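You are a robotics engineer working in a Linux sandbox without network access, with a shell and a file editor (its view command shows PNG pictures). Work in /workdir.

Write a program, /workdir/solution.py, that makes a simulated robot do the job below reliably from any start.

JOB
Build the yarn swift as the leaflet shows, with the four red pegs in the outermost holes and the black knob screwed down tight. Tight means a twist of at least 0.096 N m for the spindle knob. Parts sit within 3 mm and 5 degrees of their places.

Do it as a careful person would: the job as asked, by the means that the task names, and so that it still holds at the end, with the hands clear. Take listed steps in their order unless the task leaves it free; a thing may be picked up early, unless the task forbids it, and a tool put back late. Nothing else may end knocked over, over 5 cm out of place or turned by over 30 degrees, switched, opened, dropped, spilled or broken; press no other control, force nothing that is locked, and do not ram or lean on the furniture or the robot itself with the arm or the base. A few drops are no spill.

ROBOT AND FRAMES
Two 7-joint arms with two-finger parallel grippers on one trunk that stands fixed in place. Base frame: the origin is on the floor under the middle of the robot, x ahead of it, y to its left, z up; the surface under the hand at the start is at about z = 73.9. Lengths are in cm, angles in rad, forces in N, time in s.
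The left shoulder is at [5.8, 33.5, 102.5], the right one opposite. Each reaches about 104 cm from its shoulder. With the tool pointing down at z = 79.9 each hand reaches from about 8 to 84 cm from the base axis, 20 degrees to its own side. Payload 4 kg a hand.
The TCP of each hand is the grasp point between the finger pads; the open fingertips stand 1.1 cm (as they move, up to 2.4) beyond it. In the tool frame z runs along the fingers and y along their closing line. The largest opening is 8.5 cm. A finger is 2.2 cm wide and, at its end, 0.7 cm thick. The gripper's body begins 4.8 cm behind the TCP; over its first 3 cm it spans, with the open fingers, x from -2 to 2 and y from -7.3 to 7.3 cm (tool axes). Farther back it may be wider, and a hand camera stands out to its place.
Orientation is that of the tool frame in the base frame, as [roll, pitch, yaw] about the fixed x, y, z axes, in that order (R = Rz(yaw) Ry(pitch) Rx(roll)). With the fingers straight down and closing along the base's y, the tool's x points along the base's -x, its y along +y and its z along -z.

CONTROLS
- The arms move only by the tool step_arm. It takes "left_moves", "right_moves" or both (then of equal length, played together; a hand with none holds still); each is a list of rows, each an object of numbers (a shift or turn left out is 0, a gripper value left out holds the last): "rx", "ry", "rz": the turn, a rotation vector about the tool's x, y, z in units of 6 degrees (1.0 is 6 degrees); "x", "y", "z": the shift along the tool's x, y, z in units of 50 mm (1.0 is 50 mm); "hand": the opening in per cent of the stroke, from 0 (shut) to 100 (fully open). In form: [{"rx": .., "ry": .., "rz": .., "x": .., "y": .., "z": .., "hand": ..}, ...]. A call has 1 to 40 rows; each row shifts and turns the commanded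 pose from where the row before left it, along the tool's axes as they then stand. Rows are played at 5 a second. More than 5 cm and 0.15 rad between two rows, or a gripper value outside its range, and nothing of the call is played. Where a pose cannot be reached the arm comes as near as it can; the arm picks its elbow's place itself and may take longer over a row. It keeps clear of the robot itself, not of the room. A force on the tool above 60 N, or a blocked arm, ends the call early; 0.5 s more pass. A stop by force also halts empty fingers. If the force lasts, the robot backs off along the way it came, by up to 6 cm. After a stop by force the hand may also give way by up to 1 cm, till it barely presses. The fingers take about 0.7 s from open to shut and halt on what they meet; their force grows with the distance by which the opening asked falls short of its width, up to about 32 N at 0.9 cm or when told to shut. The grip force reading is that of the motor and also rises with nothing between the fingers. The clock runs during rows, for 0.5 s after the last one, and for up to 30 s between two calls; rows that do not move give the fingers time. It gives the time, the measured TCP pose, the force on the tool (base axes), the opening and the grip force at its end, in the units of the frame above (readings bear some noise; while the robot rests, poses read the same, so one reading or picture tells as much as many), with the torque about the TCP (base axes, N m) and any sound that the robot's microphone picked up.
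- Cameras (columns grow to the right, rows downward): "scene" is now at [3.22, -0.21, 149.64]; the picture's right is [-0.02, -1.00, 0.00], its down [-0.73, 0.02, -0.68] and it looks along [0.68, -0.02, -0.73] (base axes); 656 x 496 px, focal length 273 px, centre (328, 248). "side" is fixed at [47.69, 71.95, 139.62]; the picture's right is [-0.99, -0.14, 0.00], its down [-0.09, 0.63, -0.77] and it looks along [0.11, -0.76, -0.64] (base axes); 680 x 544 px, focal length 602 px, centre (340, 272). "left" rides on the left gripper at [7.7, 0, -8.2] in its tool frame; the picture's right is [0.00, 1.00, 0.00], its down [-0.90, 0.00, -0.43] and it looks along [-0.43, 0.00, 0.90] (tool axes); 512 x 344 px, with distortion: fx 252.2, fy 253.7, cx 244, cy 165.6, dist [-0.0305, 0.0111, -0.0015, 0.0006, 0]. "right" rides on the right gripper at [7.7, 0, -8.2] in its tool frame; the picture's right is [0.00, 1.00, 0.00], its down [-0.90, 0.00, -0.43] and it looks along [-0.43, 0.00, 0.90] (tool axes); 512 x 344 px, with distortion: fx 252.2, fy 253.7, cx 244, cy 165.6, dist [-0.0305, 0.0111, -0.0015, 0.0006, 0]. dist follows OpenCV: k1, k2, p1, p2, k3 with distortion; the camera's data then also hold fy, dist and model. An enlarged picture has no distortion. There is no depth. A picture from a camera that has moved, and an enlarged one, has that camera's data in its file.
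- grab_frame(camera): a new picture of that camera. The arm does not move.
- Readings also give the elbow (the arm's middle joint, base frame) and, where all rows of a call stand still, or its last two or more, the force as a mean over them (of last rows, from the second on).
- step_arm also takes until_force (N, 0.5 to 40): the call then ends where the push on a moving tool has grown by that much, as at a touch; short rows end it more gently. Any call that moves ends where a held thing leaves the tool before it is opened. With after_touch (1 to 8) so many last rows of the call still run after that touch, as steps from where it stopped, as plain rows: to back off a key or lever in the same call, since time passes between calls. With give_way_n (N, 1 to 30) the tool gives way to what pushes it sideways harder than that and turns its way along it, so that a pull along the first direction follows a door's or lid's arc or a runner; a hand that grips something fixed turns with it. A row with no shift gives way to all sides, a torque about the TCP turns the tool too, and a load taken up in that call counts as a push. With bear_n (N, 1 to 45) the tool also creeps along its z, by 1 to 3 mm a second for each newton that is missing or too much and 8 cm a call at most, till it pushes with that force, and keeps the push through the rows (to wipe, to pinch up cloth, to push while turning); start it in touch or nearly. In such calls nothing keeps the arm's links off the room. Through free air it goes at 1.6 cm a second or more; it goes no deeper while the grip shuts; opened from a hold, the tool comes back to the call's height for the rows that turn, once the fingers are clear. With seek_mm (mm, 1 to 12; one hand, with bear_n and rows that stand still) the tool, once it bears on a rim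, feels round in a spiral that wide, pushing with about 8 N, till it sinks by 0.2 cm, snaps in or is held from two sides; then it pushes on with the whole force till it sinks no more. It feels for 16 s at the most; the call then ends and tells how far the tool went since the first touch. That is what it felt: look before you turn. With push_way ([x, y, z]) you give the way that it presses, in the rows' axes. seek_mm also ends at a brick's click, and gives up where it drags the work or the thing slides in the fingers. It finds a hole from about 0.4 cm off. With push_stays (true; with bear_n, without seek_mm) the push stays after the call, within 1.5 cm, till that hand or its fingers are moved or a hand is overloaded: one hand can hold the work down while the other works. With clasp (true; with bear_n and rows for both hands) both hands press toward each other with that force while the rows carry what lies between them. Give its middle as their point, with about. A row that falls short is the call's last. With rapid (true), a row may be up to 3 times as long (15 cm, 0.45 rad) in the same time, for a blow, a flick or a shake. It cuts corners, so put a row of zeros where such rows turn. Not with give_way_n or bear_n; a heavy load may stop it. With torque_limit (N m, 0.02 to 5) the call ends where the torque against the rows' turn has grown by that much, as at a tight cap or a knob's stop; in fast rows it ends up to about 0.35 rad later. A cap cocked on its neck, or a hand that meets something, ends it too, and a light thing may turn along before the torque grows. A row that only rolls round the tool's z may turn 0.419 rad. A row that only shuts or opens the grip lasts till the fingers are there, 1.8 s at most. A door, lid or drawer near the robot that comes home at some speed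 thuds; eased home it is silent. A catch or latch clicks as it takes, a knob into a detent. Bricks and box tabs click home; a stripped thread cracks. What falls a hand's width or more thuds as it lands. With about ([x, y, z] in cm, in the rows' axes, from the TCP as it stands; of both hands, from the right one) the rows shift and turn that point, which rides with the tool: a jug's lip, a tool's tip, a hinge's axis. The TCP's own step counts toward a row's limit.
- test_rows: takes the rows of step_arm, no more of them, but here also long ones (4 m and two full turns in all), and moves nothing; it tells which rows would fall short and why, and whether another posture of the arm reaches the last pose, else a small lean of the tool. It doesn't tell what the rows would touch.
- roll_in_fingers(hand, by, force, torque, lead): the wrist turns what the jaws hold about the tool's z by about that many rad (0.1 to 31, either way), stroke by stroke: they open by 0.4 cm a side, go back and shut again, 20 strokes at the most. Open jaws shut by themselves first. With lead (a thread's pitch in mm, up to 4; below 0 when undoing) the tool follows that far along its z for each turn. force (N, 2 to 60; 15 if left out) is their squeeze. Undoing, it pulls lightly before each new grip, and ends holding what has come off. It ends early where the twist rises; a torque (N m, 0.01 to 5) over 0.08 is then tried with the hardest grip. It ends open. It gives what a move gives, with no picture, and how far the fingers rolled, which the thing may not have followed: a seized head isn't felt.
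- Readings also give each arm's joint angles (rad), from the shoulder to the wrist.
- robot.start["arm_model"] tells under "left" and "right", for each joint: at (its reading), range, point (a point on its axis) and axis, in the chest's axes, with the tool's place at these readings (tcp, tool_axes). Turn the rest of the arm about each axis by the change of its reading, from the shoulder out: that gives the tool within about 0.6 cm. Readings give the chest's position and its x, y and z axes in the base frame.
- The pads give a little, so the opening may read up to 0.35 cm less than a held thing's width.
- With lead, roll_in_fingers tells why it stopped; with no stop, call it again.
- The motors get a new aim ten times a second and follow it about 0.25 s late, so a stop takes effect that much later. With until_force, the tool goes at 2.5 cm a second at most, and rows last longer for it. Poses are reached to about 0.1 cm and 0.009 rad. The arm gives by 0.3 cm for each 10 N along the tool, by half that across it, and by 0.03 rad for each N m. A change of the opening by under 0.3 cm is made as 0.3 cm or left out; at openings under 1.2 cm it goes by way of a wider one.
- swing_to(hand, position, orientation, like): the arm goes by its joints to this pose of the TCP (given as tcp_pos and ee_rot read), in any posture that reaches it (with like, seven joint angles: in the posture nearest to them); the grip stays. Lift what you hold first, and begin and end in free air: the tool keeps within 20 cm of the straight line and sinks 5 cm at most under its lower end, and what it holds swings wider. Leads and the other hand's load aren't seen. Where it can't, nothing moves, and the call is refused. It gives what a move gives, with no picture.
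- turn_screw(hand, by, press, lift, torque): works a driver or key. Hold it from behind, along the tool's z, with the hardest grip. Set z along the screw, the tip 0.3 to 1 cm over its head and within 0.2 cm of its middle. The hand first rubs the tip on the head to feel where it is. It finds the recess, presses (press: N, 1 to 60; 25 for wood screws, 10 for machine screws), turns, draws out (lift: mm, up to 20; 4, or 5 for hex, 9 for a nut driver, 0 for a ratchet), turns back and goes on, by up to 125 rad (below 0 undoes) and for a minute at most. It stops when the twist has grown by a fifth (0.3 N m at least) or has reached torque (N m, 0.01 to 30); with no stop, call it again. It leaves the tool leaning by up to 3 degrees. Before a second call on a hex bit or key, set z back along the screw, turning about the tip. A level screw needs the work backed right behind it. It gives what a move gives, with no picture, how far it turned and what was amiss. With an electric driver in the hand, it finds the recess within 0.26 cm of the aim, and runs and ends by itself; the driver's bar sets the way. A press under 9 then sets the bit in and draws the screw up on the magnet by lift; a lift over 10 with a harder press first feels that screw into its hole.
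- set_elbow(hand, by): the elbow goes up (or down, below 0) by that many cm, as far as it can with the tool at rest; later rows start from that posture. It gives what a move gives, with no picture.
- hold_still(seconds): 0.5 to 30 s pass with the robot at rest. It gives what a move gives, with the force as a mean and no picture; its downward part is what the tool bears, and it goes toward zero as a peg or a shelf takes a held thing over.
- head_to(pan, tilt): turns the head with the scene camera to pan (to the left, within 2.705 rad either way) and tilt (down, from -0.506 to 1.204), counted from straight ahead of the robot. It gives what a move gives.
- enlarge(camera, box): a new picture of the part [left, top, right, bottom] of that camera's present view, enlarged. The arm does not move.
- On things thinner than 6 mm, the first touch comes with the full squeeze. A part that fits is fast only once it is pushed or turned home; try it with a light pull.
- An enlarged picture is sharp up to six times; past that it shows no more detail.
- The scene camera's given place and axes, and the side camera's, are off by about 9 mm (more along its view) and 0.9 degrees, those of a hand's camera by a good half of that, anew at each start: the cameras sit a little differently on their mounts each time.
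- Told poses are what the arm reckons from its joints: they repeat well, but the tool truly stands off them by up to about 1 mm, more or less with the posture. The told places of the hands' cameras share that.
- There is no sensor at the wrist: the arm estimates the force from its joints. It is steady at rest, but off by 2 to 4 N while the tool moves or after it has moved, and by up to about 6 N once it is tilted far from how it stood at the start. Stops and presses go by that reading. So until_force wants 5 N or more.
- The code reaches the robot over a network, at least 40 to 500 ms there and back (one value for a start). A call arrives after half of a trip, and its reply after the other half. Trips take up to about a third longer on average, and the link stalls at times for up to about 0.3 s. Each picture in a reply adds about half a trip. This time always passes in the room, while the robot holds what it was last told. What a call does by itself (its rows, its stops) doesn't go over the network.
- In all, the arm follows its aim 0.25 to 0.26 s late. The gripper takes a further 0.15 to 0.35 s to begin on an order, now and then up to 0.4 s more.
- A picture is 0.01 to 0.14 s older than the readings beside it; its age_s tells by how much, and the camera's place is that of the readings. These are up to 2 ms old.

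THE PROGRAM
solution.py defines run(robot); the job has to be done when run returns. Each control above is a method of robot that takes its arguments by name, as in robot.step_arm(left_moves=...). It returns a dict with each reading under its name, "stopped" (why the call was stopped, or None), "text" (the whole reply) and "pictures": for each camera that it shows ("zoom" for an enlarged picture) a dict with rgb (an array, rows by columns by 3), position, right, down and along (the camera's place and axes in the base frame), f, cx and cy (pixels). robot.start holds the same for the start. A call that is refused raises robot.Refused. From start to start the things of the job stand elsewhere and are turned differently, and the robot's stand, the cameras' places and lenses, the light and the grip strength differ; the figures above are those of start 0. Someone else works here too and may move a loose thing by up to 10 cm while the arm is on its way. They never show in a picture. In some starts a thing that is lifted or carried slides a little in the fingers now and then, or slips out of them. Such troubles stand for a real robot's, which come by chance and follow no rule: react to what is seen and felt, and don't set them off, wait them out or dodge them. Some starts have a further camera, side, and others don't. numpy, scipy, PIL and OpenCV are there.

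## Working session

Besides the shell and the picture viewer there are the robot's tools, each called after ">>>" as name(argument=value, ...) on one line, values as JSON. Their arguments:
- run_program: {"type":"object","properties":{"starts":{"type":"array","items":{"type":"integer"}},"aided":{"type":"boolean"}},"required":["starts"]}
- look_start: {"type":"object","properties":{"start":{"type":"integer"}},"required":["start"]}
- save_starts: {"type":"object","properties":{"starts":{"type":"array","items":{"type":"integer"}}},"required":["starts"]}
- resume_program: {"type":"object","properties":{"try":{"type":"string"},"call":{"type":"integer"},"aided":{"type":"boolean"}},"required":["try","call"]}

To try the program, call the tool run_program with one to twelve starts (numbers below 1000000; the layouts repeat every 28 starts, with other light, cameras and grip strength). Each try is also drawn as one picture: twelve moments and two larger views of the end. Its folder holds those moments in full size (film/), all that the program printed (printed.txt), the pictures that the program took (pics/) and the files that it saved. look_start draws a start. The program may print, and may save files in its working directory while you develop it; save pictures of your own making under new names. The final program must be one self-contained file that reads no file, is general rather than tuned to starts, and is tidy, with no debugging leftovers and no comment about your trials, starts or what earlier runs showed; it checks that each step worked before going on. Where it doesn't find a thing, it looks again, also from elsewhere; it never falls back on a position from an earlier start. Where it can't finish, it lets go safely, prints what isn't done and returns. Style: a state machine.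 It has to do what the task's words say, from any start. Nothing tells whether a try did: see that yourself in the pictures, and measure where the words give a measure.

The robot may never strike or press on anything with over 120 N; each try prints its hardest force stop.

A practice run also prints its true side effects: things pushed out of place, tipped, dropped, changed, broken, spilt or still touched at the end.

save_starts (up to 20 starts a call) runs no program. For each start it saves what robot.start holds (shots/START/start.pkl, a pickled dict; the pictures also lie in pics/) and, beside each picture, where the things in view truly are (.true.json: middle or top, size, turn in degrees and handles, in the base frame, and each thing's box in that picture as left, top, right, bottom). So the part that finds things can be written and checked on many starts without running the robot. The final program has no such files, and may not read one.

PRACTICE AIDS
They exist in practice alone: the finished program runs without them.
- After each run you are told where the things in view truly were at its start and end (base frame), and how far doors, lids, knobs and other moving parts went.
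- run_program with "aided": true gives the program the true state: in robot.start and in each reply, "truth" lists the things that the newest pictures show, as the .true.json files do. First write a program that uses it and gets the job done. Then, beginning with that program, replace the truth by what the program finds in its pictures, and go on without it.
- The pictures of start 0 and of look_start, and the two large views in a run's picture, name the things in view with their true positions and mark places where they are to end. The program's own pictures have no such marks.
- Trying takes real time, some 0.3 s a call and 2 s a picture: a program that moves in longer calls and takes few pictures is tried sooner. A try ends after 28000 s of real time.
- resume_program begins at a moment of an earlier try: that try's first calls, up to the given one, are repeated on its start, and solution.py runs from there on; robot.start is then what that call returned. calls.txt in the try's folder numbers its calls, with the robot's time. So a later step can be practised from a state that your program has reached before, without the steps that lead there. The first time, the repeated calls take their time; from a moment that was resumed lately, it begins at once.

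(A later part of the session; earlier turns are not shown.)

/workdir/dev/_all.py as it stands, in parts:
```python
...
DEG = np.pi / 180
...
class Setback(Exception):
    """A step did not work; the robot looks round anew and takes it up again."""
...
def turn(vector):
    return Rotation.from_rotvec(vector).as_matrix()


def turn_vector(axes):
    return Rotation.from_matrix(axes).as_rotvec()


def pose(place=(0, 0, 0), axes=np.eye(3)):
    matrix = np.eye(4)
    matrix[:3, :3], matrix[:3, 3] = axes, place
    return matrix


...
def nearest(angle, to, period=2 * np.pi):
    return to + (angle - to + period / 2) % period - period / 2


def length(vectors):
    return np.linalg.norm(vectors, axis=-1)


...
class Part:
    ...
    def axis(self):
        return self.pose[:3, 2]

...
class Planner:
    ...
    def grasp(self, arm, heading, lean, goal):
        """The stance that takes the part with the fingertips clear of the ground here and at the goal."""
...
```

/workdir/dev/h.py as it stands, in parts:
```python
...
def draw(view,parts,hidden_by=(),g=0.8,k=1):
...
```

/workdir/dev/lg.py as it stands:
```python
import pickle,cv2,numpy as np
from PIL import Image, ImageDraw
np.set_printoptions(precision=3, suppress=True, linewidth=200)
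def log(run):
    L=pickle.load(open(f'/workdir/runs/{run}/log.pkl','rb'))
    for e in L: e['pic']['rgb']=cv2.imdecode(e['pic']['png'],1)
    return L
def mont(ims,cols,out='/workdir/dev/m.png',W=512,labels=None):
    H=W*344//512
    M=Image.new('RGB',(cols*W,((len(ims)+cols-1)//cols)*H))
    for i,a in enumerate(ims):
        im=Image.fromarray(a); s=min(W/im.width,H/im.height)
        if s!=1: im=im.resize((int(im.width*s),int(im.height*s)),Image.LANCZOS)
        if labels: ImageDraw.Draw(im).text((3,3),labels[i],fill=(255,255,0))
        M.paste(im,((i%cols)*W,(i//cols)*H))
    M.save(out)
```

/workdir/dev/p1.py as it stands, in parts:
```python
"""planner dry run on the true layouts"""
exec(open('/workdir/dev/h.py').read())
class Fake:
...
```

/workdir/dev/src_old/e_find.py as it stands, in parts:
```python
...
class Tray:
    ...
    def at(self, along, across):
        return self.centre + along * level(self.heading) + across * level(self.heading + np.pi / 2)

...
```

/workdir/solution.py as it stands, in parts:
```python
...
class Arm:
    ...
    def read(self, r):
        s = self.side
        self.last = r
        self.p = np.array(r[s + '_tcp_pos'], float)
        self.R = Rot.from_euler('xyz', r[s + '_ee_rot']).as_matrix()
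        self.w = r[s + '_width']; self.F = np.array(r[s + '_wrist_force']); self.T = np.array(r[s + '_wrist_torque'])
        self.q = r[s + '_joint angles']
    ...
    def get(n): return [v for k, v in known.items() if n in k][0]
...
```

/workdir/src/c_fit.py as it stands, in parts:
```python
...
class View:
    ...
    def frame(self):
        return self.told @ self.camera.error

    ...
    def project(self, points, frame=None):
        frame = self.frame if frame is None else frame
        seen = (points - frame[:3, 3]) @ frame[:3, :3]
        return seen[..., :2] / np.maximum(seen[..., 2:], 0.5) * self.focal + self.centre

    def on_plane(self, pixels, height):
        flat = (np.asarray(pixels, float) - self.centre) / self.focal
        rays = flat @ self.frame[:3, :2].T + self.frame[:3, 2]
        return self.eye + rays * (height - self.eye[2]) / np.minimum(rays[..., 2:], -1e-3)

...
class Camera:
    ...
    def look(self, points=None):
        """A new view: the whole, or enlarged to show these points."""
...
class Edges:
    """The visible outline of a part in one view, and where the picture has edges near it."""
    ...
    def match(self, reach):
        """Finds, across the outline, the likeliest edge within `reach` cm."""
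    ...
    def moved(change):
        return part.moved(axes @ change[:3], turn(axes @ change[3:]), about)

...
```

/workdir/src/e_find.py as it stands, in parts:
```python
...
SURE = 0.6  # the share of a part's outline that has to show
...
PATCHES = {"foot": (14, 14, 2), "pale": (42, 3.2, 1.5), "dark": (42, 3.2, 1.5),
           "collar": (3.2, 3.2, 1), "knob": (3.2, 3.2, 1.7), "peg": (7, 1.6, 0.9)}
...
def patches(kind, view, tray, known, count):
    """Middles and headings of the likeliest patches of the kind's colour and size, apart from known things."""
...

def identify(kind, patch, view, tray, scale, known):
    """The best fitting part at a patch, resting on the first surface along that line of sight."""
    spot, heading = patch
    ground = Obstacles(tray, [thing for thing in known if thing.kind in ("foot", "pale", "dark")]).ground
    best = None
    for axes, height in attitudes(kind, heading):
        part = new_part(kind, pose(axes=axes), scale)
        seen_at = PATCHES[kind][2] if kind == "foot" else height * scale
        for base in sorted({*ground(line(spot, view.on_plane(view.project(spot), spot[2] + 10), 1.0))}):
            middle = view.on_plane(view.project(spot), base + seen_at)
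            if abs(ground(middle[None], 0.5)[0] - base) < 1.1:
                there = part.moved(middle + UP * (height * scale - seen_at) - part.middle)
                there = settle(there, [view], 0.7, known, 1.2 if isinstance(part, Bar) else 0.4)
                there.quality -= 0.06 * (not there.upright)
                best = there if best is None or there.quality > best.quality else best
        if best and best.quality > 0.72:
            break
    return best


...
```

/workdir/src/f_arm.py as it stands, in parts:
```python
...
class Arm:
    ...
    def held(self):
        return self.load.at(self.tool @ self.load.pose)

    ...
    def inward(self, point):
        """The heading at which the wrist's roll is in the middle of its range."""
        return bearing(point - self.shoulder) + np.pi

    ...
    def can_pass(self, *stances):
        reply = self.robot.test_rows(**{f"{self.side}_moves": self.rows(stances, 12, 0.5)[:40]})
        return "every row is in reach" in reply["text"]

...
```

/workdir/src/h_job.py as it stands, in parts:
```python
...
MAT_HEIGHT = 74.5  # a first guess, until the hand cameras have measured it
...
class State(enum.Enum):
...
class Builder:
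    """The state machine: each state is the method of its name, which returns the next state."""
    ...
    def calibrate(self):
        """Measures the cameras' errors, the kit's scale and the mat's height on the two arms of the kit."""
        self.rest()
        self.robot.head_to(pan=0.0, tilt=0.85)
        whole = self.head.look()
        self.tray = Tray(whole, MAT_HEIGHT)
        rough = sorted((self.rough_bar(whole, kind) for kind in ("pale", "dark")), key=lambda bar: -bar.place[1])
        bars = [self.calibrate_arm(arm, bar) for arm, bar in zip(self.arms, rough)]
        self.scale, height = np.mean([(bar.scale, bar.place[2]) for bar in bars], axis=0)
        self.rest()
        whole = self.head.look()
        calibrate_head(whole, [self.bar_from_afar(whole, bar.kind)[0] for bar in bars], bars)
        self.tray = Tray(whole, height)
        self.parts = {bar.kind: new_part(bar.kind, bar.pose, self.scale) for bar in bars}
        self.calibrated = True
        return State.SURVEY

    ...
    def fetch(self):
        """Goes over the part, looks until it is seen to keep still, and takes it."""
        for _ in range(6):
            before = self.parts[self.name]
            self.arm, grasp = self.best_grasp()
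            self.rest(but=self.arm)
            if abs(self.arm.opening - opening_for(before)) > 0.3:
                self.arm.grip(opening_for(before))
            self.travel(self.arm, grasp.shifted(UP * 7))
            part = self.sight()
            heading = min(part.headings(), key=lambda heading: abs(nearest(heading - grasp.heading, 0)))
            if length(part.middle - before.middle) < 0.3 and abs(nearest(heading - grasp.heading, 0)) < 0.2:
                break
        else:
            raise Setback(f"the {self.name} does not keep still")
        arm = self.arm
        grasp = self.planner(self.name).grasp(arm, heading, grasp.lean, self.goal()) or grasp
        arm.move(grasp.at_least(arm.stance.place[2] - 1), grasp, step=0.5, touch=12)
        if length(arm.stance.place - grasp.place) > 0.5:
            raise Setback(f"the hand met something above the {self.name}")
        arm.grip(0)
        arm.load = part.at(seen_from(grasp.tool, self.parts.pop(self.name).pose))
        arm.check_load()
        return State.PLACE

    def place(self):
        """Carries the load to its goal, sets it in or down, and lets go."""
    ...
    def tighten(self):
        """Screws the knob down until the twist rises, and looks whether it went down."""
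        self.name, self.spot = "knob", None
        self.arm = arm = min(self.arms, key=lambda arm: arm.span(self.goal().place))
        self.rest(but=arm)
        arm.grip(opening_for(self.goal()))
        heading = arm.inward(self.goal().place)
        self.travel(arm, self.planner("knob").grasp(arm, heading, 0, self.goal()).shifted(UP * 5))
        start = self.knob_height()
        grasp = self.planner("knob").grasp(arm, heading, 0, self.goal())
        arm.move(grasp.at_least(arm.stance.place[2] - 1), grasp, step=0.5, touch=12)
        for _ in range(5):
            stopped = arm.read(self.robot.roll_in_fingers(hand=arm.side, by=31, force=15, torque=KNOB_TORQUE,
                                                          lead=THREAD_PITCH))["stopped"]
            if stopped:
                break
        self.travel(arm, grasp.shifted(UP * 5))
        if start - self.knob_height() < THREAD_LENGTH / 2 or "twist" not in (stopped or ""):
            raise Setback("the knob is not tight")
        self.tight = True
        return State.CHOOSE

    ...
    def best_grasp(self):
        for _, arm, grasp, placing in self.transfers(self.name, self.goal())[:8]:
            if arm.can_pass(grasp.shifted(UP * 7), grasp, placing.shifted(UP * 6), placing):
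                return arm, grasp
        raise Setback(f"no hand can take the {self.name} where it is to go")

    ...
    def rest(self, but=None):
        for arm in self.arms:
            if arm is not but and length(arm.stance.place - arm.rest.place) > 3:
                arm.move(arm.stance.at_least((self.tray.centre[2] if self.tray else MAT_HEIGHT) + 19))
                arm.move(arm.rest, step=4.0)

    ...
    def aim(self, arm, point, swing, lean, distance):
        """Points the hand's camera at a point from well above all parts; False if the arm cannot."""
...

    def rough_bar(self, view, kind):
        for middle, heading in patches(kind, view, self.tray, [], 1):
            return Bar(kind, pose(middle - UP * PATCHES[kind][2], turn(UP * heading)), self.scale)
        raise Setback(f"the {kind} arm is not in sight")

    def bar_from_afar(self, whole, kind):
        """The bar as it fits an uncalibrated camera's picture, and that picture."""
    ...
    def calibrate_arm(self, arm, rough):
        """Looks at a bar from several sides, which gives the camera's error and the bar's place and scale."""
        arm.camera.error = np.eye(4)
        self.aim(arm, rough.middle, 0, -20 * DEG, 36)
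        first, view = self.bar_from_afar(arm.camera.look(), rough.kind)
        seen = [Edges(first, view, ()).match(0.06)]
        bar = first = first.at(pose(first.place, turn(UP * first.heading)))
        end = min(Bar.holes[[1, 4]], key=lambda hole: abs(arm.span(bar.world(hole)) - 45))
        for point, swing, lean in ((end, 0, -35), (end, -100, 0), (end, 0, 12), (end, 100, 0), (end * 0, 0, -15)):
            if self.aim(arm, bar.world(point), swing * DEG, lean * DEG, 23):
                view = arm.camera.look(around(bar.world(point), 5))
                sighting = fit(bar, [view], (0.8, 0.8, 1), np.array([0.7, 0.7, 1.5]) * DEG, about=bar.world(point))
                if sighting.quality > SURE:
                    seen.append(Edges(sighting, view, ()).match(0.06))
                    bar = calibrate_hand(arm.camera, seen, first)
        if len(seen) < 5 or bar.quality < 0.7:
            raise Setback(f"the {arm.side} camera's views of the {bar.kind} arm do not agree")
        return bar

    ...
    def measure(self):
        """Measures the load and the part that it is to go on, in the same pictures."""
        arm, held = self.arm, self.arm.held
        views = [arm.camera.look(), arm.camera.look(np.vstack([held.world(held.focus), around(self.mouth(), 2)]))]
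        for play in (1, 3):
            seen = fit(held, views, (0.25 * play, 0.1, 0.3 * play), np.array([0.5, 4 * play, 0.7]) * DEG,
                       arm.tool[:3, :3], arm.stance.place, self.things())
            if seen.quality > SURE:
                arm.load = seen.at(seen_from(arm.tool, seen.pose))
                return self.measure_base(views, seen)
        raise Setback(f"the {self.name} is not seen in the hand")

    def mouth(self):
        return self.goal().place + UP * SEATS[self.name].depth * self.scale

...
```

```bash
cd /workdir && df -h . | tail -1; ls runs/013_start0/pics | head -8; head -12 runs/013_start0/calls.txt; du -sh runs; cat > dev/debug.py <<'E'


# ================================================================ DEV ONLY
import pickle, time
np.set_printoptions(precision=2, suppress=True, linewidth=200)
class Rec:
    def __init__(s, robot):
        s.r, s.start, s.Refused, s.log, s.truth, s.t = robot, robot.start, robot.Refused, [], robot.start.get('truth', []), 0
        s.keep('start', {}, robot.start)
    def keep(s, name, kw, reply):
        q = dict(reply)
        q['pictures'] = {k: {**{a: b for a, b in p.items() if a != 'rgb'}, 'png': cv2.imencode('.png', p['rgb'])[1]} for k, p in reply.get('pictures', {}).items()}
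        s.log.append((name, kw, q))
    def __getattr__(s, name):
        def call(**kw):
            reply = getattr(s.r, name)(**kw)
            s.keep(name, kw, reply); s.t = reply.get('time_s', s.t)
            if reply.get('pictures'): s.truth = reply.get('truth', [])
            n = len(s.log) - 1
            if name == 'test_rows':
                if 'every row' not in reply['text']: print(f'   [{n}] test_rows:', reply['text'][:200].replace('\n', ' / '))
            elif reply.get('stopped') or 'heard' in reply.get('text', '') or name == 'roll_in_fingers':
                side = 'left' if 'left_moves' in kw or kw.get('hand') == 'left' else 'right'
                print(f'   [{n}] {name} t={s.t}', reply.get('stopped'), [l for l in reply['text'].split('\n') if l.startswith(('heard', 'fingers rolled'))], reply.get(side + '_tcp_pos'), reply.get(side + '_wrist_force'), reply.get(side + '_width'))
            return reply
        return call
REC = None
FITS = []
_fit = fit
def fit(part, views, *a, **k):
    r = _fit(part, views, *a, **k)
    import sys
    who = sys._getframe(1).f_code.co_name
    if who == 'settle': who = sys._getframe(2).f_code.co_name
    ts = [t for t in REC.truth if part.kind in t['name']]
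    out = ''
    if ts:
        t = min(ts, key=lambda t: length(r.middle - t['centre']))
        out = f'err {r.middle - t["centre"]} tilt {np.degrees(np.arccos(min(1, r.axis[2]))):.1f}/{t["tilt"]}'
        if isinstance(r, Bar): out += f' dyaw {np.degrees(nearest(r.heading - t["yaw"] * DEG, 0, np.pi)):.1f}'
    hid = k.get('hidden_by', a[4] if len(a) > 4 else ())
    FITS.append((len(REC.log) - 1, who, part, r, views, hid) if KEEP else None)
    if who != 'identify' or r.quality > 0.5:
        print(f'   [{len(REC.log) - 1}] #{len(FITS) - 1} {who} {views[0].camera.name[0]} {part.kind} q{r.quality:.2f} moved {r.middle - part.middle} {out}')
    return r
KEEP = False
def traced(name):
    f = getattr(Builder, name)
    def g(self, *a):
        if name.upper() in State.__members__: print(f'[{len(REC.log) - 1}] t={REC.t} {name.upper()} {self.name} {self.arm.side}' + (f' spot {self.spot.place} axis {self.spot.axis}' if self.spot else ''))
        r = f(self, *a)
        if name == 'best_grasp': print(f'   grasp {r[0].side} {r[1].place} h{np.degrees(r[1].heading - r[0].inward(r[1].place)):.0f} l{np.degrees(r[1].lean):.0f}')
        if name == 'best_placing': print(f'   placing {r.place} h{np.degrees(r.heading - self.arm.inward(r.place)):.0f} l{np.degrees(r.lean):.0f}')
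        if name == 'measure': d = self.arm.held.place - self.mouth(); print(f'   => load-mouth {d} w {self.arm.opening}')
        if name == 'calibrate_arm': print(f'   => q{r.quality:.2f} scale {r.scale:.3f} err {a[0].camera.error[:3, 3]} {np.degrees(turn_vector(a[0].camera.error[:3, :3]))}', [(round(t['size'][0] / 42, 3), r.middle - t['centre']) for t in REC.truth if r.kind in t['name']])
        if name == 'knob_height': print(f'   => knob height {r:.2f}')
        return r
    setattr(Builder, name, g)
for _n in [s.name.lower() for s in State if s.name != 'END'] + ['best_grasp', 'best_placing', 'measure', 'calibrate_arm', 'knob_height']: traced(_n)
def run(robot):
    global REC, B
    REC = Rec(robot)
    try:
        B = Builder(REC); B.run()
    except Exception:
        import traceback; traceback.print_exc(file=__import__('sys').stdout)
    finally:
        if not KEEP: pickle.dump(REC.log, open('log.pkl', 'wb'))
E
cat > dev/mk.sh <<'E'
#!/bin/sh
# mk.sh [dev [extra files]] : builds solution.py
cd /workdir; cat src/[a-y]_*.py > solution.py
if [ "$1" = dev ]; then shift; cat dev/debug.py "$@" >> solution.py; fi
python3 -m py_compile solution.py && wc -l solution.py
E
cat > dev/replay.py <<'E'
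"""exec me, then replay(run): reruns the present source on a recorded try; FITS holds every fit"""
exec(open('/workdir/dev/h.py').read())
exec(compile(open('/workdir/dev/debug.py').read(),'/workdir/dev/debug.py','exec'))
class Diverged(BaseException): pass
def load(run_):
    L=pickle.load(open(glob.glob(f'/workdir/runs/{run_}*/log.pkl')[0],'rb'))
    for _,_,q in L:
        for p in q.get('pictures',{}).values(): p['rgb']=cv2.imdecode(p['png'],1)
    return L
class Replay:
    class Refused(Exception): pass
    def __init__(s,L,upto): s.L,s.i,s.start,s.upto=L,0,L[0][2],upto
    def __getattr__(s,name):
        def call(**kw):
            s.i+=1
            if s.i>=len(s.L) or s.i>s.upto or s.L[s.i][0]!=name: raise Diverged(f'{s.i} {name}')
            return s.L[s.i][2]
        return call
def replay(run_,upto=1e9,quiet=True):
    global KEEP; KEEP=True; FITS.clear(); L=load(run_)
    import io,contextlib
    try:
        with contextlib.redirect_stdout(io.StringIO() if quiet else sys.stdout): run(Replay(L,upto))
    except Diverged as d: print('stopped at',d)
    return L
def show(ids,cols=4,W=490):
    ims=[];lb=[]
    for i in ids:
        n,who,p,r,vs,hid=FITS[i]
        for v in vs: ims.append(draw(v,[r],hid)); lb.append(f'#{i} [{n}] {who} {r.kind} q{r.quality:.2f}')
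    mont(ims,cols,W=W,labels=lb)
if len(sys.argv)>2 and sys.argv[0].endswith('replay.py'):
    ids=[int(x) for x in sys.argv[3:]]; replay(sys.argv[1],int(sys.argv[2]),quiet=bool(ids))
    if ids: show(ids)
E
chmod +x dev/mk.sh; dev/mk.sh dev
```

```text
/dev/vda        252G  2.7G   79G   4% /
000_left.json
000_left.png
000_right.json
000_right.png
000_scene.json
000_scene.png
000_side.json
000_side.png
1 5.7 s step_arm
2 11.3 s step_arm
3 12.5 s head_to
4 12.6 s grab_frame
5 12.8 s enlarge
6 13.0 s enlarge
7 13.2 s enlarge
8 13.5 s enlarge
9 13.7 s enlarge
10 14.0 s test_rows
11 14.1 s test_rows
12 14.2 s enlarge
1.1G	runs
1550 solution.py
```

>>> run_program(starts=[0,3], aided=true)

```text
start 0: the program ran to its end; ended at 224 s after 184 calls; force stops 0; side effects: none; picture: runs/015_start0/film.png
truly, at the start (base frame, cm): swift foot middle [67.4, -1.4, 78.0], turned -96.0 degrees; bearing collar middle [60.8, -29.8, 75.3], turned -61.0 degrees; pale swift arm middle [50.0, 12.5, 75.4], turned 82.0 degrees; dark swift arm middle [53.6, -18.7, 75.4], turned -96.0 degrees; red swift peg middle [68.8, 33.0, 79.0], turned -96.0 degrees; red swift peg middle [74.5, 32.5, 79.0], turned -96.0 degrees; red swift peg middle [68.2, 27.3, 79.0], turned -96.0 degrees; red swift peg middle [73.9, 26.8, 79.0], turned -96.0 degrees; spindle knob middle [58.3, -34.7, 75.9], turned -104.0 degrees; green project tray middle [61.4, -0.8, 74.9], turned -96.0 degrees
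truly, at the end (base frame, cm): swift foot middle [61.3, 14.7, 78.0], turned -96.0 degrees; bearing collar middle [61.3, 14.8, 77.6], turned 94.0 degrees; pale swift arm middle [50.0, 12.5, 75.4], turned 82.0 degrees; dark swift arm middle [53.6, -18.7, 75.4], turned -96.0 degrees; red swift peg middle [68.8, 33.0, 79.0], turned -96.0 degrees; red swift peg middle [74.5, 32.5, 79.0], turned -96.0 degrees; red swift peg middle [68.2, 27.3, 79.0], turned -96.0 degrees; red swift peg middle [73.9, 26.8, 79.0], turned -96.0 degrees; spindle knob middle [58.3, -34.7, 75.9], turned -104.0 degrees
ches the last pose)
   [170] test_rows: left hand would fall short: row 5, 6, 7, 8, 9 (row 5: the arm would meet the other arm; short by 4.3 cm and 0.087 rad; another posture of the arm reaches the last pose)
fetch: no hand can take the pale where it is to go
[170] t=207.9 RECOVER pale right
[171] t=210.4 CHOOSE pale right
[171] t=210.4 FETCH pale right
   [172] test_rows: left hand would fall short: row 6, 7, 8, 9 (row 6: the arm would meet the other arm; short by 5.0 cm and 0.0 rad; another posture of the arm reaches the last pose)
   [173] test_rows: left hand would fall short: row 5, 6, 7, 8, 9 (row 5: the arm would meet the other arm; short by 4.3 cm and 0.087 rad; another posture of the arm reaches the last pose)
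fetch: no hand can take the pale where it is to go
[173] t=210.4 RECOVER pale right
[174] t=212.8 CHOOSE pale right
[174] t=212.8 FETCH pale right
   [175] test_rows: left hand would fall short: row 6, 7, 8, 9 (row 6: the arm would meet the other arm; short by 5.0 cm and 0.0 rad; another posture of the arm reaches the last pose)
   [176] test_rows: left hand would fall short: row 5, 6, 7, 8, 9 (row 5: the arm would meet the other arm; short by 4.3 cm and 0.087 rad; another posture of the arm reaches the last pose)
fetch: no hand can take the pale where it is to go
[176] t=212.8 RECOVER pale right
[177] t=215.3 CHOOSE pale right
[177] t=215.3 FETCH pale right
   [178] test_rows: left hand would fall short: row 6, 7, 8, 9 (row 6: the arm would meet the other arm; short by 5.0 cm and 0.0 rad; another posture of the arm reaches the last pose)
   [179] test_rows: left hand would fall short: row 5, 6, 7, 8, 9 (row 5: the arm would meet the other arm; short by 4.3 cm and 0.087 rad; another posture of the arm reaches the last pose)
fetch: no hand can take the pale where it is to go
[179] t=215.3 RECOVER pale right
[180] t=217.7 CHOOSE pale right
[180] t=217.7 FETCH pale right
   [181] test_rows: left hand would fall short: row 6, 7, 8, 9 (row 6: the arm would meet the other arm; short by 5.0 cm and 0.0 rad; another posture of the arm reaches the last pose)
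   [182] test_rows: left hand would fall short: row 5, 6, 7, 8, 9 (row 5: the arm would meet the other arm; short by 4.3 cm and 0.087 rad; another posture of the arm reaches the last pose)
fetch: no hand can take the pale where it is to go
Not done: seating the pale, seating the dark, seating the knob, seating the peg 1, seating the peg 2, seating the peg 3, seating the peg 4, tightening the knob

start 3: the program ran to its end; ended at 515 s after 354 calls; force stops 0; side effects: none; picture: runs/015_start3/film.png
truly, at the start (base frame, cm): swift foot middle [62.7, -1.1, 78.6], turned -101.0 degrees; bearing collar middle [52.6, -25.6, 75.8], turned 77.0 degrees; pale swift arm middle [48.5, 20.9, 75.9], turned -101.0 degrees; dark swift arm middle [47.4, -17.5, 75.9], turned -101.0 degrees; red swift peg middle [67.2, 33.6, 79.6], turned -101.0 degrees; red swift peg middle [72.9, 32.5, 79.6], turned -101.0 degrees; red swift peg middle [66.1, 27.9, 79.6], turned -101.0 degrees; red swift peg middle [71.8, 26.8, 79.6], turned -101.0 degrees; spindle knob middle [61.8, -27.4, 76.5], turned 126.0 degrees; green project tray middle [56.8, 0.0, 75.5], turned -101.0 degrees
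truly, at the end (base frame, cm): swift foot middle [62.7, -1.1, 78.6], turned -101.0 degrees; bearing collar middle [52.6, -25.6, 75.8], turned 77.0 degrees; pale swift arm middle [48.5, 20.9, 75.9], turned -101.0 degrees; dark swift arm middle [47.4, -17.5, 75.9], turned -101.0 degrees; red swift peg middle [67.2, 33.6, 79.6], turned -101.0 degrees; red swift peg middle [72.9, 32.5, 79.6], turned -101.0 degrees; red swift peg middle [66.1, 27.9, 79.6], turned -101.0 degrees; red swift peg middle [71.8, 26.8, 79.6], turned -101.0 degrees; spindle knob middle [61.8, -27.4, 76.5], turned 126.0 degrees
moved [-0.1  -0.02 -0.04] err [-0.11 -0.02 -0.03] tilt 0.6/0 dyaw -0.1
   [289] #63 calibrate_arm l pale q0.99 moved [-0.04  0.   -0.06] err [-0.05 -0.02  0.07] tilt 0.3/0 dyaw 0.1
   [292] #64 calibrate_arm l pale q0.77 moved [-0.05 -0.08  0.2 ] err [-0.03 -0.12  0.22] tilt 0.0/0 dyaw 0.3
   => q0.98 scale 1.020 err [-0.08 -0.3  -0.36] [-0.19  0.1   0.08] [(1.017, array([-0.05, -0.09,  0.  ]))]
   [298] #65 bar_from_afar r dark q0.42 moved [ 0.65  0.81 -0.58] err [-13.13  -7.29  -1.12] tilt 3.1/0 dyaw 0.4
calibrate: the dark arm is not seen clearly
[298] t=433.6 RECOVER foot left
[299] t=436.7 CALIBRATE foot left
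   [307] #66 bar_from_afar l pale q0.75 moved [-0.18 -1.45  0.92] err [-0.19 -0.05  0.38] tilt 0.4/0 dyaw 0.1
   [310] #67 calibrate_arm l pale q0.99 moved [ 0.18  0.4  -0.01] err [-0.02  0.35  0.36] tilt 0.3/0 dyaw 0.1
   [313] #68 calibrate_arm l pale q0.99 moved [-0.1   0.01 -0.05] err [-0.1   0.02  0.04] tilt 0.5/0 dyaw -0.1
   [316] #69 calibrate_arm l pale q0.99 moved [-0.04 -0.02 -0.08] err [-0.05 -0.03  0.1 ] tilt 0.3/0 dyaw 0.1
   [319] #70 calibrate_arm l pale q0.78 moved [-0.05 -0.08  0.15] err [-0.03 -0.13  0.19] tilt 0.0/0 dyaw 0.3
   => q0.98 scale 1.021 err [-0.11 -0.28 -0.42] [-0.16  0.13 -0.  ] [(1.017, array([-0.04, -0.1 ,  0.03]))]
   [325] #71 bar_from_afar r dark q0.39 moved [ 0.7   1.75 -0.92] err [-13.15  -6.83  -1.46] tilt 3.1/0 dyaw 0.3
calibrate: the dark arm is not seen clearly
[325] t=471.3 RECOVER foot left
[326] t=474.5 CALIBRATE foot left
   [334] #72 bar_from_afar l pale q0.77 moved [-0.42 -1.62  0.92] err [-0.19 -0.01  0.38] tilt 0.4/0 dyaw 0.1
   [337] #73 calibrate_arm l pale q0.99 moved [ 0.18  0.36 -0.02] err [-0.01  0.34  0.36] tilt 0.3/0 dyaw 0.1
   [340] #74 calibrate_arm l pale q0.99 moved [-0.08  0.03 -0.07] err [-0.08  0.03 -0.01] tilt 0.5/0 dyaw -0.0
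   [343] #75 calibrate_arm l pale q0.98 moved [-0.03 -0.03 -0.05] err [-0.06 -0.06  0.08] tilt 0.3/0 dyaw 0.1
   [346] #76 calibrate_arm l pale q0.80 moved [-0.02 -0.05  0.18] err [-0.   -0.13  0.11] tilt 0.0/0 dyaw 0.3
   => q0.98 scale 1.022 err [-0.08 -0.32 -0.33] [-0.17  0.09 -0.06] [(1.017, array([-0.02, -0.11, -0.07]))]
   [352] #77 bar_from_afar r dark q0.40 moved [ 0.37  0.23 -1.04] err [-13.39  -7.88  -1.58] tilt 3.0/0 dyaw 0.2
calibrate: the dark arm is not seen clearly
Not done: seating the collar, seating the pale, seating the dark, seating the knob, seating the peg 1, seating the peg 2, seating the peg 3, seating the peg 4, tightening the knob
```

```bash
cd /workdir; head -90 runs/015_start0/printed.txt | cut -c1-230; head -14 runs/015_start3/printed.txt | cut -c1-200; python3 dev/replay.py 015_start3 28 0 1 2 3 4 5
```

```text
[0] t=0 CALIBRATE foot left
   [10] #0 bar_from_afar l pale q0.89 moved [-0.13 -0.45  0.33] err [ 0.08 -0.29  0.29] tilt 0.5/0 dyaw 0.1
   [13] #1 calibrate_arm l pale q1.00 moved [-0.33  0.03 -0.06] err [-0.26 -0.27  0.23] tilt 0.1/0 dyaw 0.1
   [16] #2 calibrate_arm l pale q0.99 moved [ 0.16  0.01 -0.09] err [ 0.08 -0.07  0.14] tilt 0.5/0 dyaw 0.0
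   [19] #3 calibrate_arm l pale q1.00 moved [-0.    0.03 -0.07] err [-0.01 -0.01 -0.12] tilt 0.3/0 dyaw 0.1
   [22] #4 calibrate_arm l pale q0.81 moved [-0.03 -0.05  0.09] err [-0.04 -0.09  0.06] tilt 0.0/0 dyaw 0.0
   => q0.95 scale 1.004 err [-0.15  0.16  0.25] [-0.04 -0.05  0.06] [(1.002, array([-0.05, -0.07, -0.05]))]
   [28] #5 bar_from_afar r dark q0.67 moved [0.1  0.81 0.36] err [0.99 3.56 0.32] tilt 0.7/0 dyaw -0.1
   [31] #6 calibrate_arm r dark q0.72 moved [-0.88 -0.3  -0.13] err [0.1  3.25 0.19] tilt 0.0/0 dyaw 0.0
   [34] #7 calibrate_arm r dark q0.77 moved [-0.05  0.06 -0.19] err [ 0.44  3.8  -0.16] tilt 0.7/0 dyaw 0.0
   [37] #8 calibrate_arm r dark q0.72 moved [-0.02 -0.03 -0.09] err [ 0.45  3.73 -0.11] tilt 0.1/0 dyaw -0.2
   [40] #9 calibrate_arm r dark q0.64 moved [-0.06  0.07  0.03] err [ 0.43  3.84 -0.04] tilt 0.2/0 dyaw -0.2
   => q0.98 scale 1.005 err [-0.02  0.25  0.3 ] [-0.26 -0.58 -0.17] [(1.002, array([ 0.43,  3.8 , -0.08]))]
   [44] #10 bar_from_afar s pale q0.93 moved [-0.07 -0.18 -0.39] err [ 0.33 -0.54 -0.42] tilt 0.7/0 dyaw -0.0
   [45] #11 bar_from_afar s dark q0.94 moved [-0.06 -0.66 -0.29] err [ 0.29 -0.62 -0.33] tilt 0.5/0 dyaw -0.2
[45] t=69.6 SURVEY foot left
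   [47] #12 identify s foot q0.55 moved [ 0.23 -0.02 -0.69] err [-0.31  1.69 -0.71] tilt 0.0/0
   [50] #19 identify s collar q0.55 moved [ 0.14  0.64 -0.05] err [-0.    4.18  0.76] tilt 89.7/0
   [51] #22 identify s collar q0.51 moved [-0.56  0.22 -0.26] err [-13.78  25.25   1.42] tilt 0.0/0
   [51] #25 identify s collar q0.52 moved [-0.52 -0.86 -0.07] err [-14.27  24.24   2.48] tilt 91.4/0
   [53] #36 identify s knob q0.56 moved [-0.99  0.44 -0.27] err [ 0.05  3.45 -0.25] tilt 0.0/0
   [53] #37 identify s knob q0.53 moved [-0.82  0.33 -0.16] err [ 0.22  3.34 -0.13] tilt 180.0/0
   [53] #38 identify s knob q0.59 moved [-0.93  0.31 -0.33] err [ 0.07  3.34 -0.25] tilt 81.7/0
   [53] #43 identify s knob q0.58 moved [-0.85  0.31 -0.11] err [ 0.15  3.35 -0.03] tilt 83.5/0
   [53] #44 identify s knob q0.57 moved [-0.83  0.28 -0.17] err [ 0.17  3.31 -0.09] tilt 85.5/0
   [53] #48 identify s knob q0.59 moved [-0.86  0.47 -0.35] err [ 0.14  3.5  -0.27] tilt 81.0/0
   [53] #49 identify s knob q0.69 moved [-0.83  0.44 -0.38] err [ 0.16  3.47 -0.3 ] tilt 80.7/0
   [54] #50 identify s peg q0.57 moved [-0.58 -0.42 -0.57] err [-0.82  0.25 -0.7 ] tilt 0.0/0
   [54] #51 identify s peg q0.72 moved [-0.12 -0.18 -0.16] err [ 3.25  2.21 -3.81] tilt 91.6/0
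   [54] #52 identify s peg q0.57 moved [ 0.04 -0.11 -0.  ] err [ 3.41  2.29 -3.65] tilt 96.5/0
   [55] #53 identify s peg q0.53 moved [-0.18 -0.24 -0.24] err [-0.91  0.08 -0.37] tilt 0.0/0
   [55] #54 identify s peg q0.66 moved [ 0.1  -0.05 -0.09] err [ 2.65  1.99 -3.73] tilt 87.4/0
   [55] #55 identify s peg q0.55 moved [0.46 0.12 0.03] err [ 3.01  2.17 -3.62] tilt 88.2/0
   [56] #56 identify s peg q0.54 moved [-0.36 -0.31 -0.57] err [-0.54  0.46 -0.7 ] tilt 0.0/0
   [56] #57 identify s peg q0.70 moved [-0.34 -0.23 -0.25] err [ 2.77  1.99 -3.9 ] tilt 88.8/0
   [56] #58 identify s peg q0.50 moved [ 0.04 -0.1  -0.09] err [-2.56  2.63 -3.73] tilt 86.0/0
   [57] #59 identify s peg q0.55 moved [-0.08 -0.17 -0.33] err [-1.02  0.36 -0.46] tilt 0.0/0
   [57] #60 identify s peg q0.73 moved [ 0.1  -0.06 -0.02] err [ 2.7   1.89 -3.67] tilt 86.5/0
   [57] #61 identify s peg q0.51 moved [0.44 0.03 0.11] err [ 3.04  1.98 -3.53] tilt 89.2/0
   [61] #62 identify l foot q0.99 moved [-0.14  0.08  0.03] err [-0.11 -0.03  0.  ] tilt 0.0/0
   [62] #63 identify l collar q0.86 moved [-0.12  0.49  0.01] err [-0.14 -0.19 -0.06] tilt 0.0/0
[62] t=82.9 CHOOSE foot left
[62] t=82.9 FETCH foot left spot [61.26 14.69 74.47] axis [0. 0. 1.]
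   grasp left [67.24 -1.41 79.9 ] h10 l-8
   [68] #64 sight l foot q0.99 moved [0.05 0.06 0.04] err [-0.06  0.03  0.04] tilt 0.0/0
[70] t=95.9 PLACE foot left spot [61.26 14.69 74.47] axis [0. 0. 1.]
   placing [61.21 14.71 79.88] h-1 l-8
[76] t=102.4 VERIFY foot left spot [61.26 14.69 74.47] axis [0. 0. 1.]
   [80] #65 sight l foot q0.98 moved [ 0.    0.02 -0.06] err [-0.03  0.03  0.03] tilt 0.0/0
[80] t=104.6 CHOOSE foot left spot [61.26 14.69 74.47] axis [0. 0. 1.]
[80] t=104.6 FETCH collar left spot [63.88 -8.81 76.11] axis [-0.5   0.87  0.  ]
   [81] test_rows: right hand would fall short: row 11 (row 11: the arm would meet the other arm; short by 5.9 cm and 0.017 rad; no clear posture reaches the last pose from here; it does with the tool turned by [0.07, -
   grasp right [ 61.47 -27.76  76.9 ] h-116 l-55
   [89] #66 sight r collar q0.86 moved [0.18 0.16 0.02] err [ 0.04 -0.03 -0.04] tilt 0.0/0
[91] t=128.5 PLACE collar right spot [63.88 -8.81 76.11] axis [-0.5   0.87  0.  ]
   placing [62.67 -6.71 78.48] h95 l35
[97] t=140.5 VERIFY collar right spot [63.88 -8.81 76.11] axis [-0.5   0.87  0.  ]
   [101] #67 sight r collar q0.93 moved [-0.05  0.05 -0.13] err [0.08 0.02 0.  ] tilt 91.0/90
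[101] t=143.1 CHOOSE collar right spot [63.88 -8.81 76.11] axis [-0.5   0.87  0.  ]
[101] t=143.1 FETCH collar right
   [102] test_rows: left hand would fall short: row 6, 7, 8, 9, 10, 11, 12, 13 (row 6: the arm would meet the other arm; short by 10.6 cm and 0.244 rad; no clear posture reaches the last pose from here)
   grasp right [62.68 -6.6  78.4 ] h93 l35
   [107] #68 sight r collar q0.89 moved [-0.01  0.01  0.01] err [0.07 0.03 0.01] tilt 91.1/90
[109] t=153.3 PLACE collar right
place: the hand cannot set the collar down
[109] t=153.3 RECOVER collar right
[110] t=155.4 PLACE collar right spot [63.88 -8.81 76.11] axis [-0.5   0.87  0.  ]
   placing [62.68 -6.73 78.55] h95 l34
[115] t=159.8 VERIFY collar right spot [63.88 -8.81 76.11] axis [-0.5   0.87  0.  ]
   [119] #69 sight r collar q0.89 moved [-0.06 -0.06 -0.03] err [-0.03 -0.04 -0.01] tilt 90.7/90
[119] t=161.4 CHOOSE collar right spot [63.88 -8.81 76.11] axis [-0.5   0.87  0.  ]
[119] t=161.4 FETCH collar right
   [120] test_rows: left hand would fall short: row 6, 7, 8, 9, 10, 11, 12, 13 (row 6: the arm would meet the other arm; short by 9.6 cm and 0.227 rad; no clear posture reaches the last pose from here)
   grasp right [62.64 -6.69 78.39] h95 l35
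   [124] #70 sight r collar q0.91 moved [ 0. -0.  0.] err [-0.03 -0.04 -0.  ] tilt 90.8/90
[126] t=169.9 PLACE collar right
   placing [59.42 13.17 79.2 ] h-1 l-56
   [132] #71 measure r collar q0.91 moved [ 0.    0.02 -0.03] err [ 0.11 -0.07 -0.03] tilt 0.9/1
   [132] #72 measure_base r foot q0.99 moved [ 0.09 -0.04  0.06] err [ 0.07 -0.02  0.1 ] tilt 0.0/0
   => load-mouth [-2.77 -2.16  1.01] w 2.94
   [137] #73 measure r collar q0.91 moved [ 0.03  0.01 -0.  ] err [ 0.07 -0.02  0.03] tilt 0.9/2
   [137] #74 measure_base r foot q1.00 moved [0.02 0.02 0.  ] err [0.09 0.   0.1 ] tilt 0.0/0
   => load-mouth [-0.02 -0.01  0.37] w 2.94
   [140] #75 measure r collar q0.93 moved [-0.04 -0.   -0.04] err [ 0.1  -0.07  0.05] tilt 0.9/2
   [140] #76 measure_base r foot q1.00 moved [-0.01 -0.02 -0.  ] err [ 0.08 -0.02  0.1 ] tilt 0.0/0
   => load-mouth [ 0.01  0.05 -0.62] w 2.94
   [141] step_arm t=184.7 stopped in row 4 (right hand): the force on the tool changed by as much as was asked; the commanded pose now lies on the row's line, as far along as the tool got [] [59.6, 13.17, 82.63] [-0.1, -0.3, -0.4]
[143] t=188.1 VERIFY collar right
   [147] #77 measure_base r foot q1.00 moved [-0.01  0.   -0.02] err [ 0.07 -0.02  0.08] tilt 0.0/0
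   [147] #78 is_seated r collar q1.00 moved [-0.02  0.04 -0.04] err [ 0.05 -0.08 -0.04] tilt 0.0/0
[0] t=0 CALIBRATE foot left
   [10] #0 bar_from_afar l pale q0.63 moved [-0.16 -1.65  1.32] err [-0.14 -0.    0.78] tilt 0.8/0 dyaw 0.0
   [13] #1 calibrate_arm l pale q0.97 moved [ 0.18  0.3  -0.35] err [0.03 0.3  0.43] tilt 0.4/0 dyaw 0.2
   [16] #2 calibrate_arm l pale q0.99 moved [-0.38 -0.56  0.06] err [-0.56 -0.6  -0.35] tilt 0.5/0 dyaw 0.1
   [19] #3 calibrate_arm l pale q0.97 moved [ 0.03 -0.05 -0.1 ] err [ 0.   -0.13  0.08] tilt 0.3/0 dyaw 0.1
   [22] #4 calibrate_arm l pale q0.70 moved [-0.02 -0.04  0.13] err [-0.   -0.13  0.16] tilt 0.0/0 dyaw 0.1
   => q0.94 scale 1.022 err [-0.16 -0.31 -0.39] [-0.18  0.27  0.04] [(1.017, array([-0.02, -0.15,  0.02]))]
   [28] #5 bar_from_afar r dark q0.42 moved [ 0.85  1.42 -0.23] err [-12.93  -6.9   -0.77] tilt 2.8/0 dyaw 0.5
calibrate: the dark arm is not seen clearly
[28] t=45.8 RECOVER foot left
[29] t=48.9 CALIBRATE foot left
   [37] #6 bar_from_afar l pale q0.78 moved [-0.48 -1.89  0.92] err [-0.17 -0.04  0.38] tilt 0.4/0 dyaw 0.1
   [40] #7 calibrate_arm l pale q0.99 moved [ 0.19  0.36 -0.01] err [0.01 0.31 0.37] tilt 0.3/0 dyaw 0.2
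   [43] #8 calibrate_arm l pale q0.98 moved [-0.09 -0.   -0.06] err [-0.08 -0.03  0.03] tilt 0.5/0 dyaw -0.0
stopped at 29 hold_still
```

View /workdir/dev/m.png

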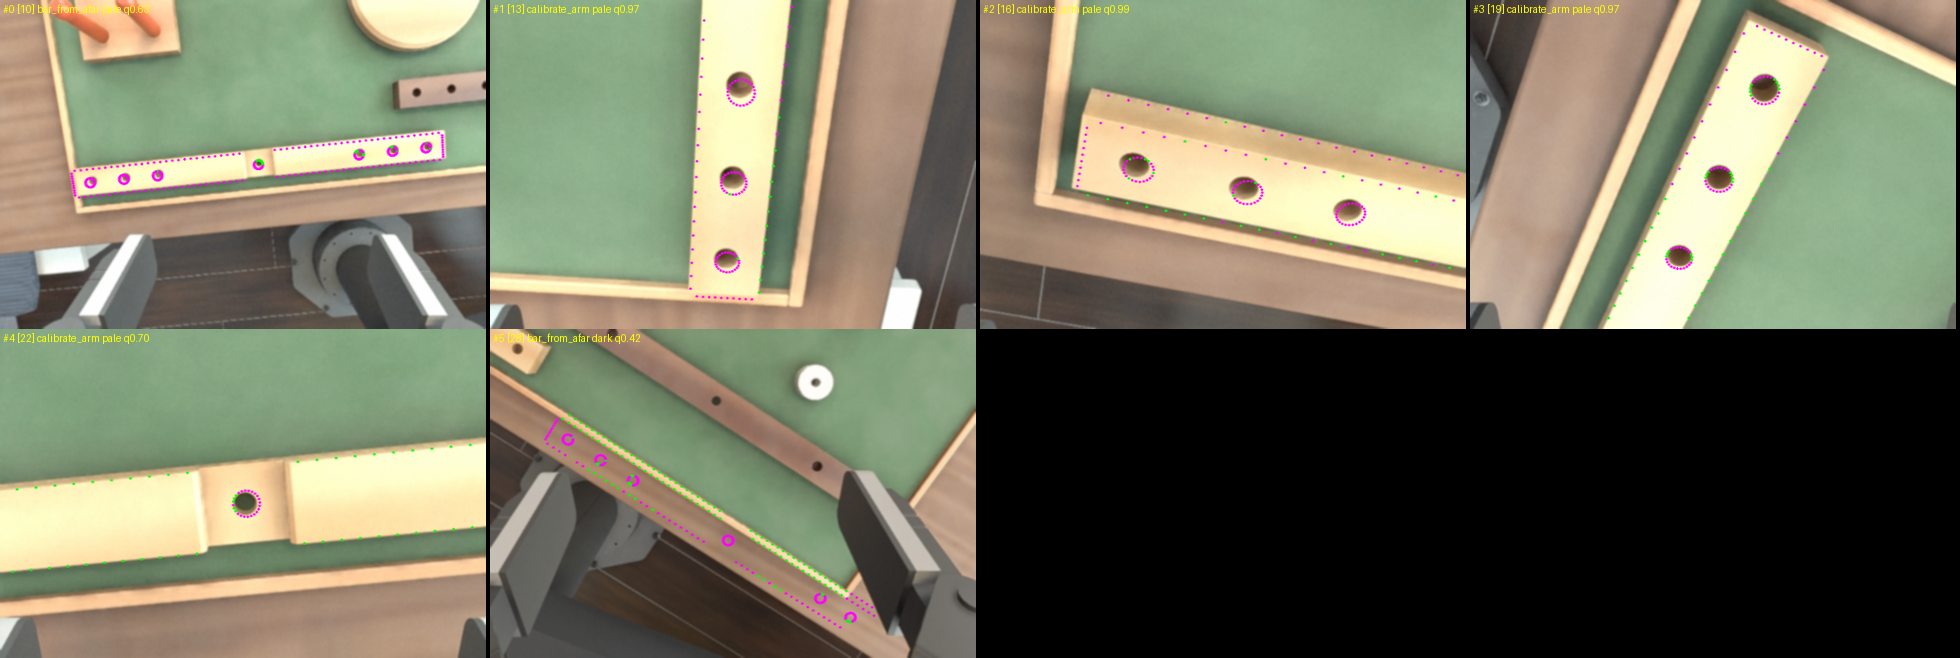

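```bash
cd /workdir && python3 - <<'E'
h=open('src/h_job.py').read()
i=h.index('    def rough_bar('); j=h.index('        end = min(Bar.holes')
h=h[:i]+'''    def bars_from_afar(self, whole):
        """The two bars as they fit the uncalibrated head's pictures, from left to right."""
        bars = []
        for kind in ("pale", "dark"):
            for middle, heading in patches(kind, whole, self.tray, [], 3):
                bar = Bar(kind, pose(middle - UP * PATCHES[kind][2], turn(UP * heading)), self.scale)
                view = self.head.look(bar.shape)
                bar = fit_whole_bar(bar, view, (0.7, 0.7, 2.5), view.frame[:3, :3])
                if bar.quality > SURE:
                    bars.append(bar)
                    break
            else:
                raise Setback(f"the {kind} arm is not in sight")
        return sorted(bars, key=lambda bar: -bar.place[1])

    def calibrate_arm(self, arm, rough):
        """Looks at a bar from several sides, which gives the camera's error and the bar's place and scale."""
        arm.camera.error = np.eye(4)
        self.aim(arm, rough.middle, nearest(rough.heading + np.pi / 2 - arm.inward(rough.middle), 0, np.pi),
                 -20 * DEG, 38)
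        view = arm.camera.look()
        first = fit_whole_bar(rough, view, (0.8, 1.5, 1.3), rough.pose[:3, :3])
        if first.quality < SURE:
            raise Setback(f"the {rough.kind} arm is not where it was")
        seen = [Edges(first, view, ()).match(0.06)]
        bar = first = first.at(pose(first.place, turn(UP * first.heading)))
'''+h[j:]
h=h.replace('''        rough = sorted((self.rough_bar(whole, kind) for kind in ("pale", "dark")), key=lambda bar: -bar.place[1])
''','''        rough = [bar.at(pose(whole.on_plane(whole.project(bar.place), MAT_HEIGHT), turn(UP * bar.heading)))
                 for bar in self.bars_from_afar(whole)]
''')
h=h.replace('''[self.bar_from_afar(whole, bar.kind)[0] for bar in bars], bars)''','''self.bars_from_afar(whole), bars)''')
h=h.replace('''[:8]:
            if arm.can_pass(grasp.shifted''','''[:8]:
            self.rest(but=arm)
            if arm.can_pass(grasp.shifted''')
h=h.replace('''            self.arm, grasp = self.best_grasp()
            self.rest(but=self.arm)
''','''            self.arm, grasp = self.best_grasp()
''')
h=h.replace('''        self.rest()
        self.robot.head_to(pan=0.0, tilt=0.85)
''','''        self.rest()
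        self.robot.head_to(pan=0.0, tilt=0.85)
        self.head.error, self.scale = np.eye(4), 1.0
''')
open('src/h_job.py','w').write(h)
e=open('src/e_find.py').read()
e=e.replace('''def identify(''','''def fit_whole_bar(bar, view, shift, axes):
    """Fits a bar that may be a hole or more out of place along its length."""
    step = (HOLE_PLACES[1] - HOLE_PLACES[0]) * bar.pose[:3, 0]
    bar = fit(bar, [view], shift, [1.2 * DEG] * 3, axes)
    others = [fit(bar.moved(side * step), [view], [0.4] * 3, [0.5 * DEG] * 3) for side in (-1, 1)]
    return max([bar, *others], key=lambda part: part.quality)


def identify(''')
open('src/e_find.py','w').write(e)
d=open('dev/debug.py').read()
d=d.replace("FITS.append((len(REC.log) - 1, who, part, r, views, hid) if KEEP else None)","FITS.append((len(REC.log) - 1, who, part, r, views, hid, views[0].camera.error) if KEEP else None)")
d=d.replace("if who != 'identify' or r.quality > 0.5:","if who not in ('identify', 'fit_whole_bar') or r.quality > 0.55:")
open('dev/debug.py','w').write(d)
r=open('dev/replay.py').read()
r=r.replace("n,who,p,r,vs,hid=FITS[i]","n,who,p,r,vs,hid,vs[0].camera.error=FITS[i]")
open('dev/replay.py','w').write(r)
E
cat > dev/t11.py <<'E'
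exec(open('/workdir/dev/replay.py').read())
L=replay('015_start0',0)
E
cat >> dev/debug.py <<'E'
_print = print
LINES = []
def print(*a, file=None, **k):
    LINES.append(' '.join(str(x) for x in a))
    if KEEP or not LINES[-1].startswith((' ', '[')): _print(*a, **k)
    else: open('trace.txt', 'a').write(LINES[-1] + '\n'); return
    if not KEEP: open('trace.txt', 'a').write(LINES[-1] + '\n')
E
dev/mk.sh dev
```

```text
1572 solution.py
```

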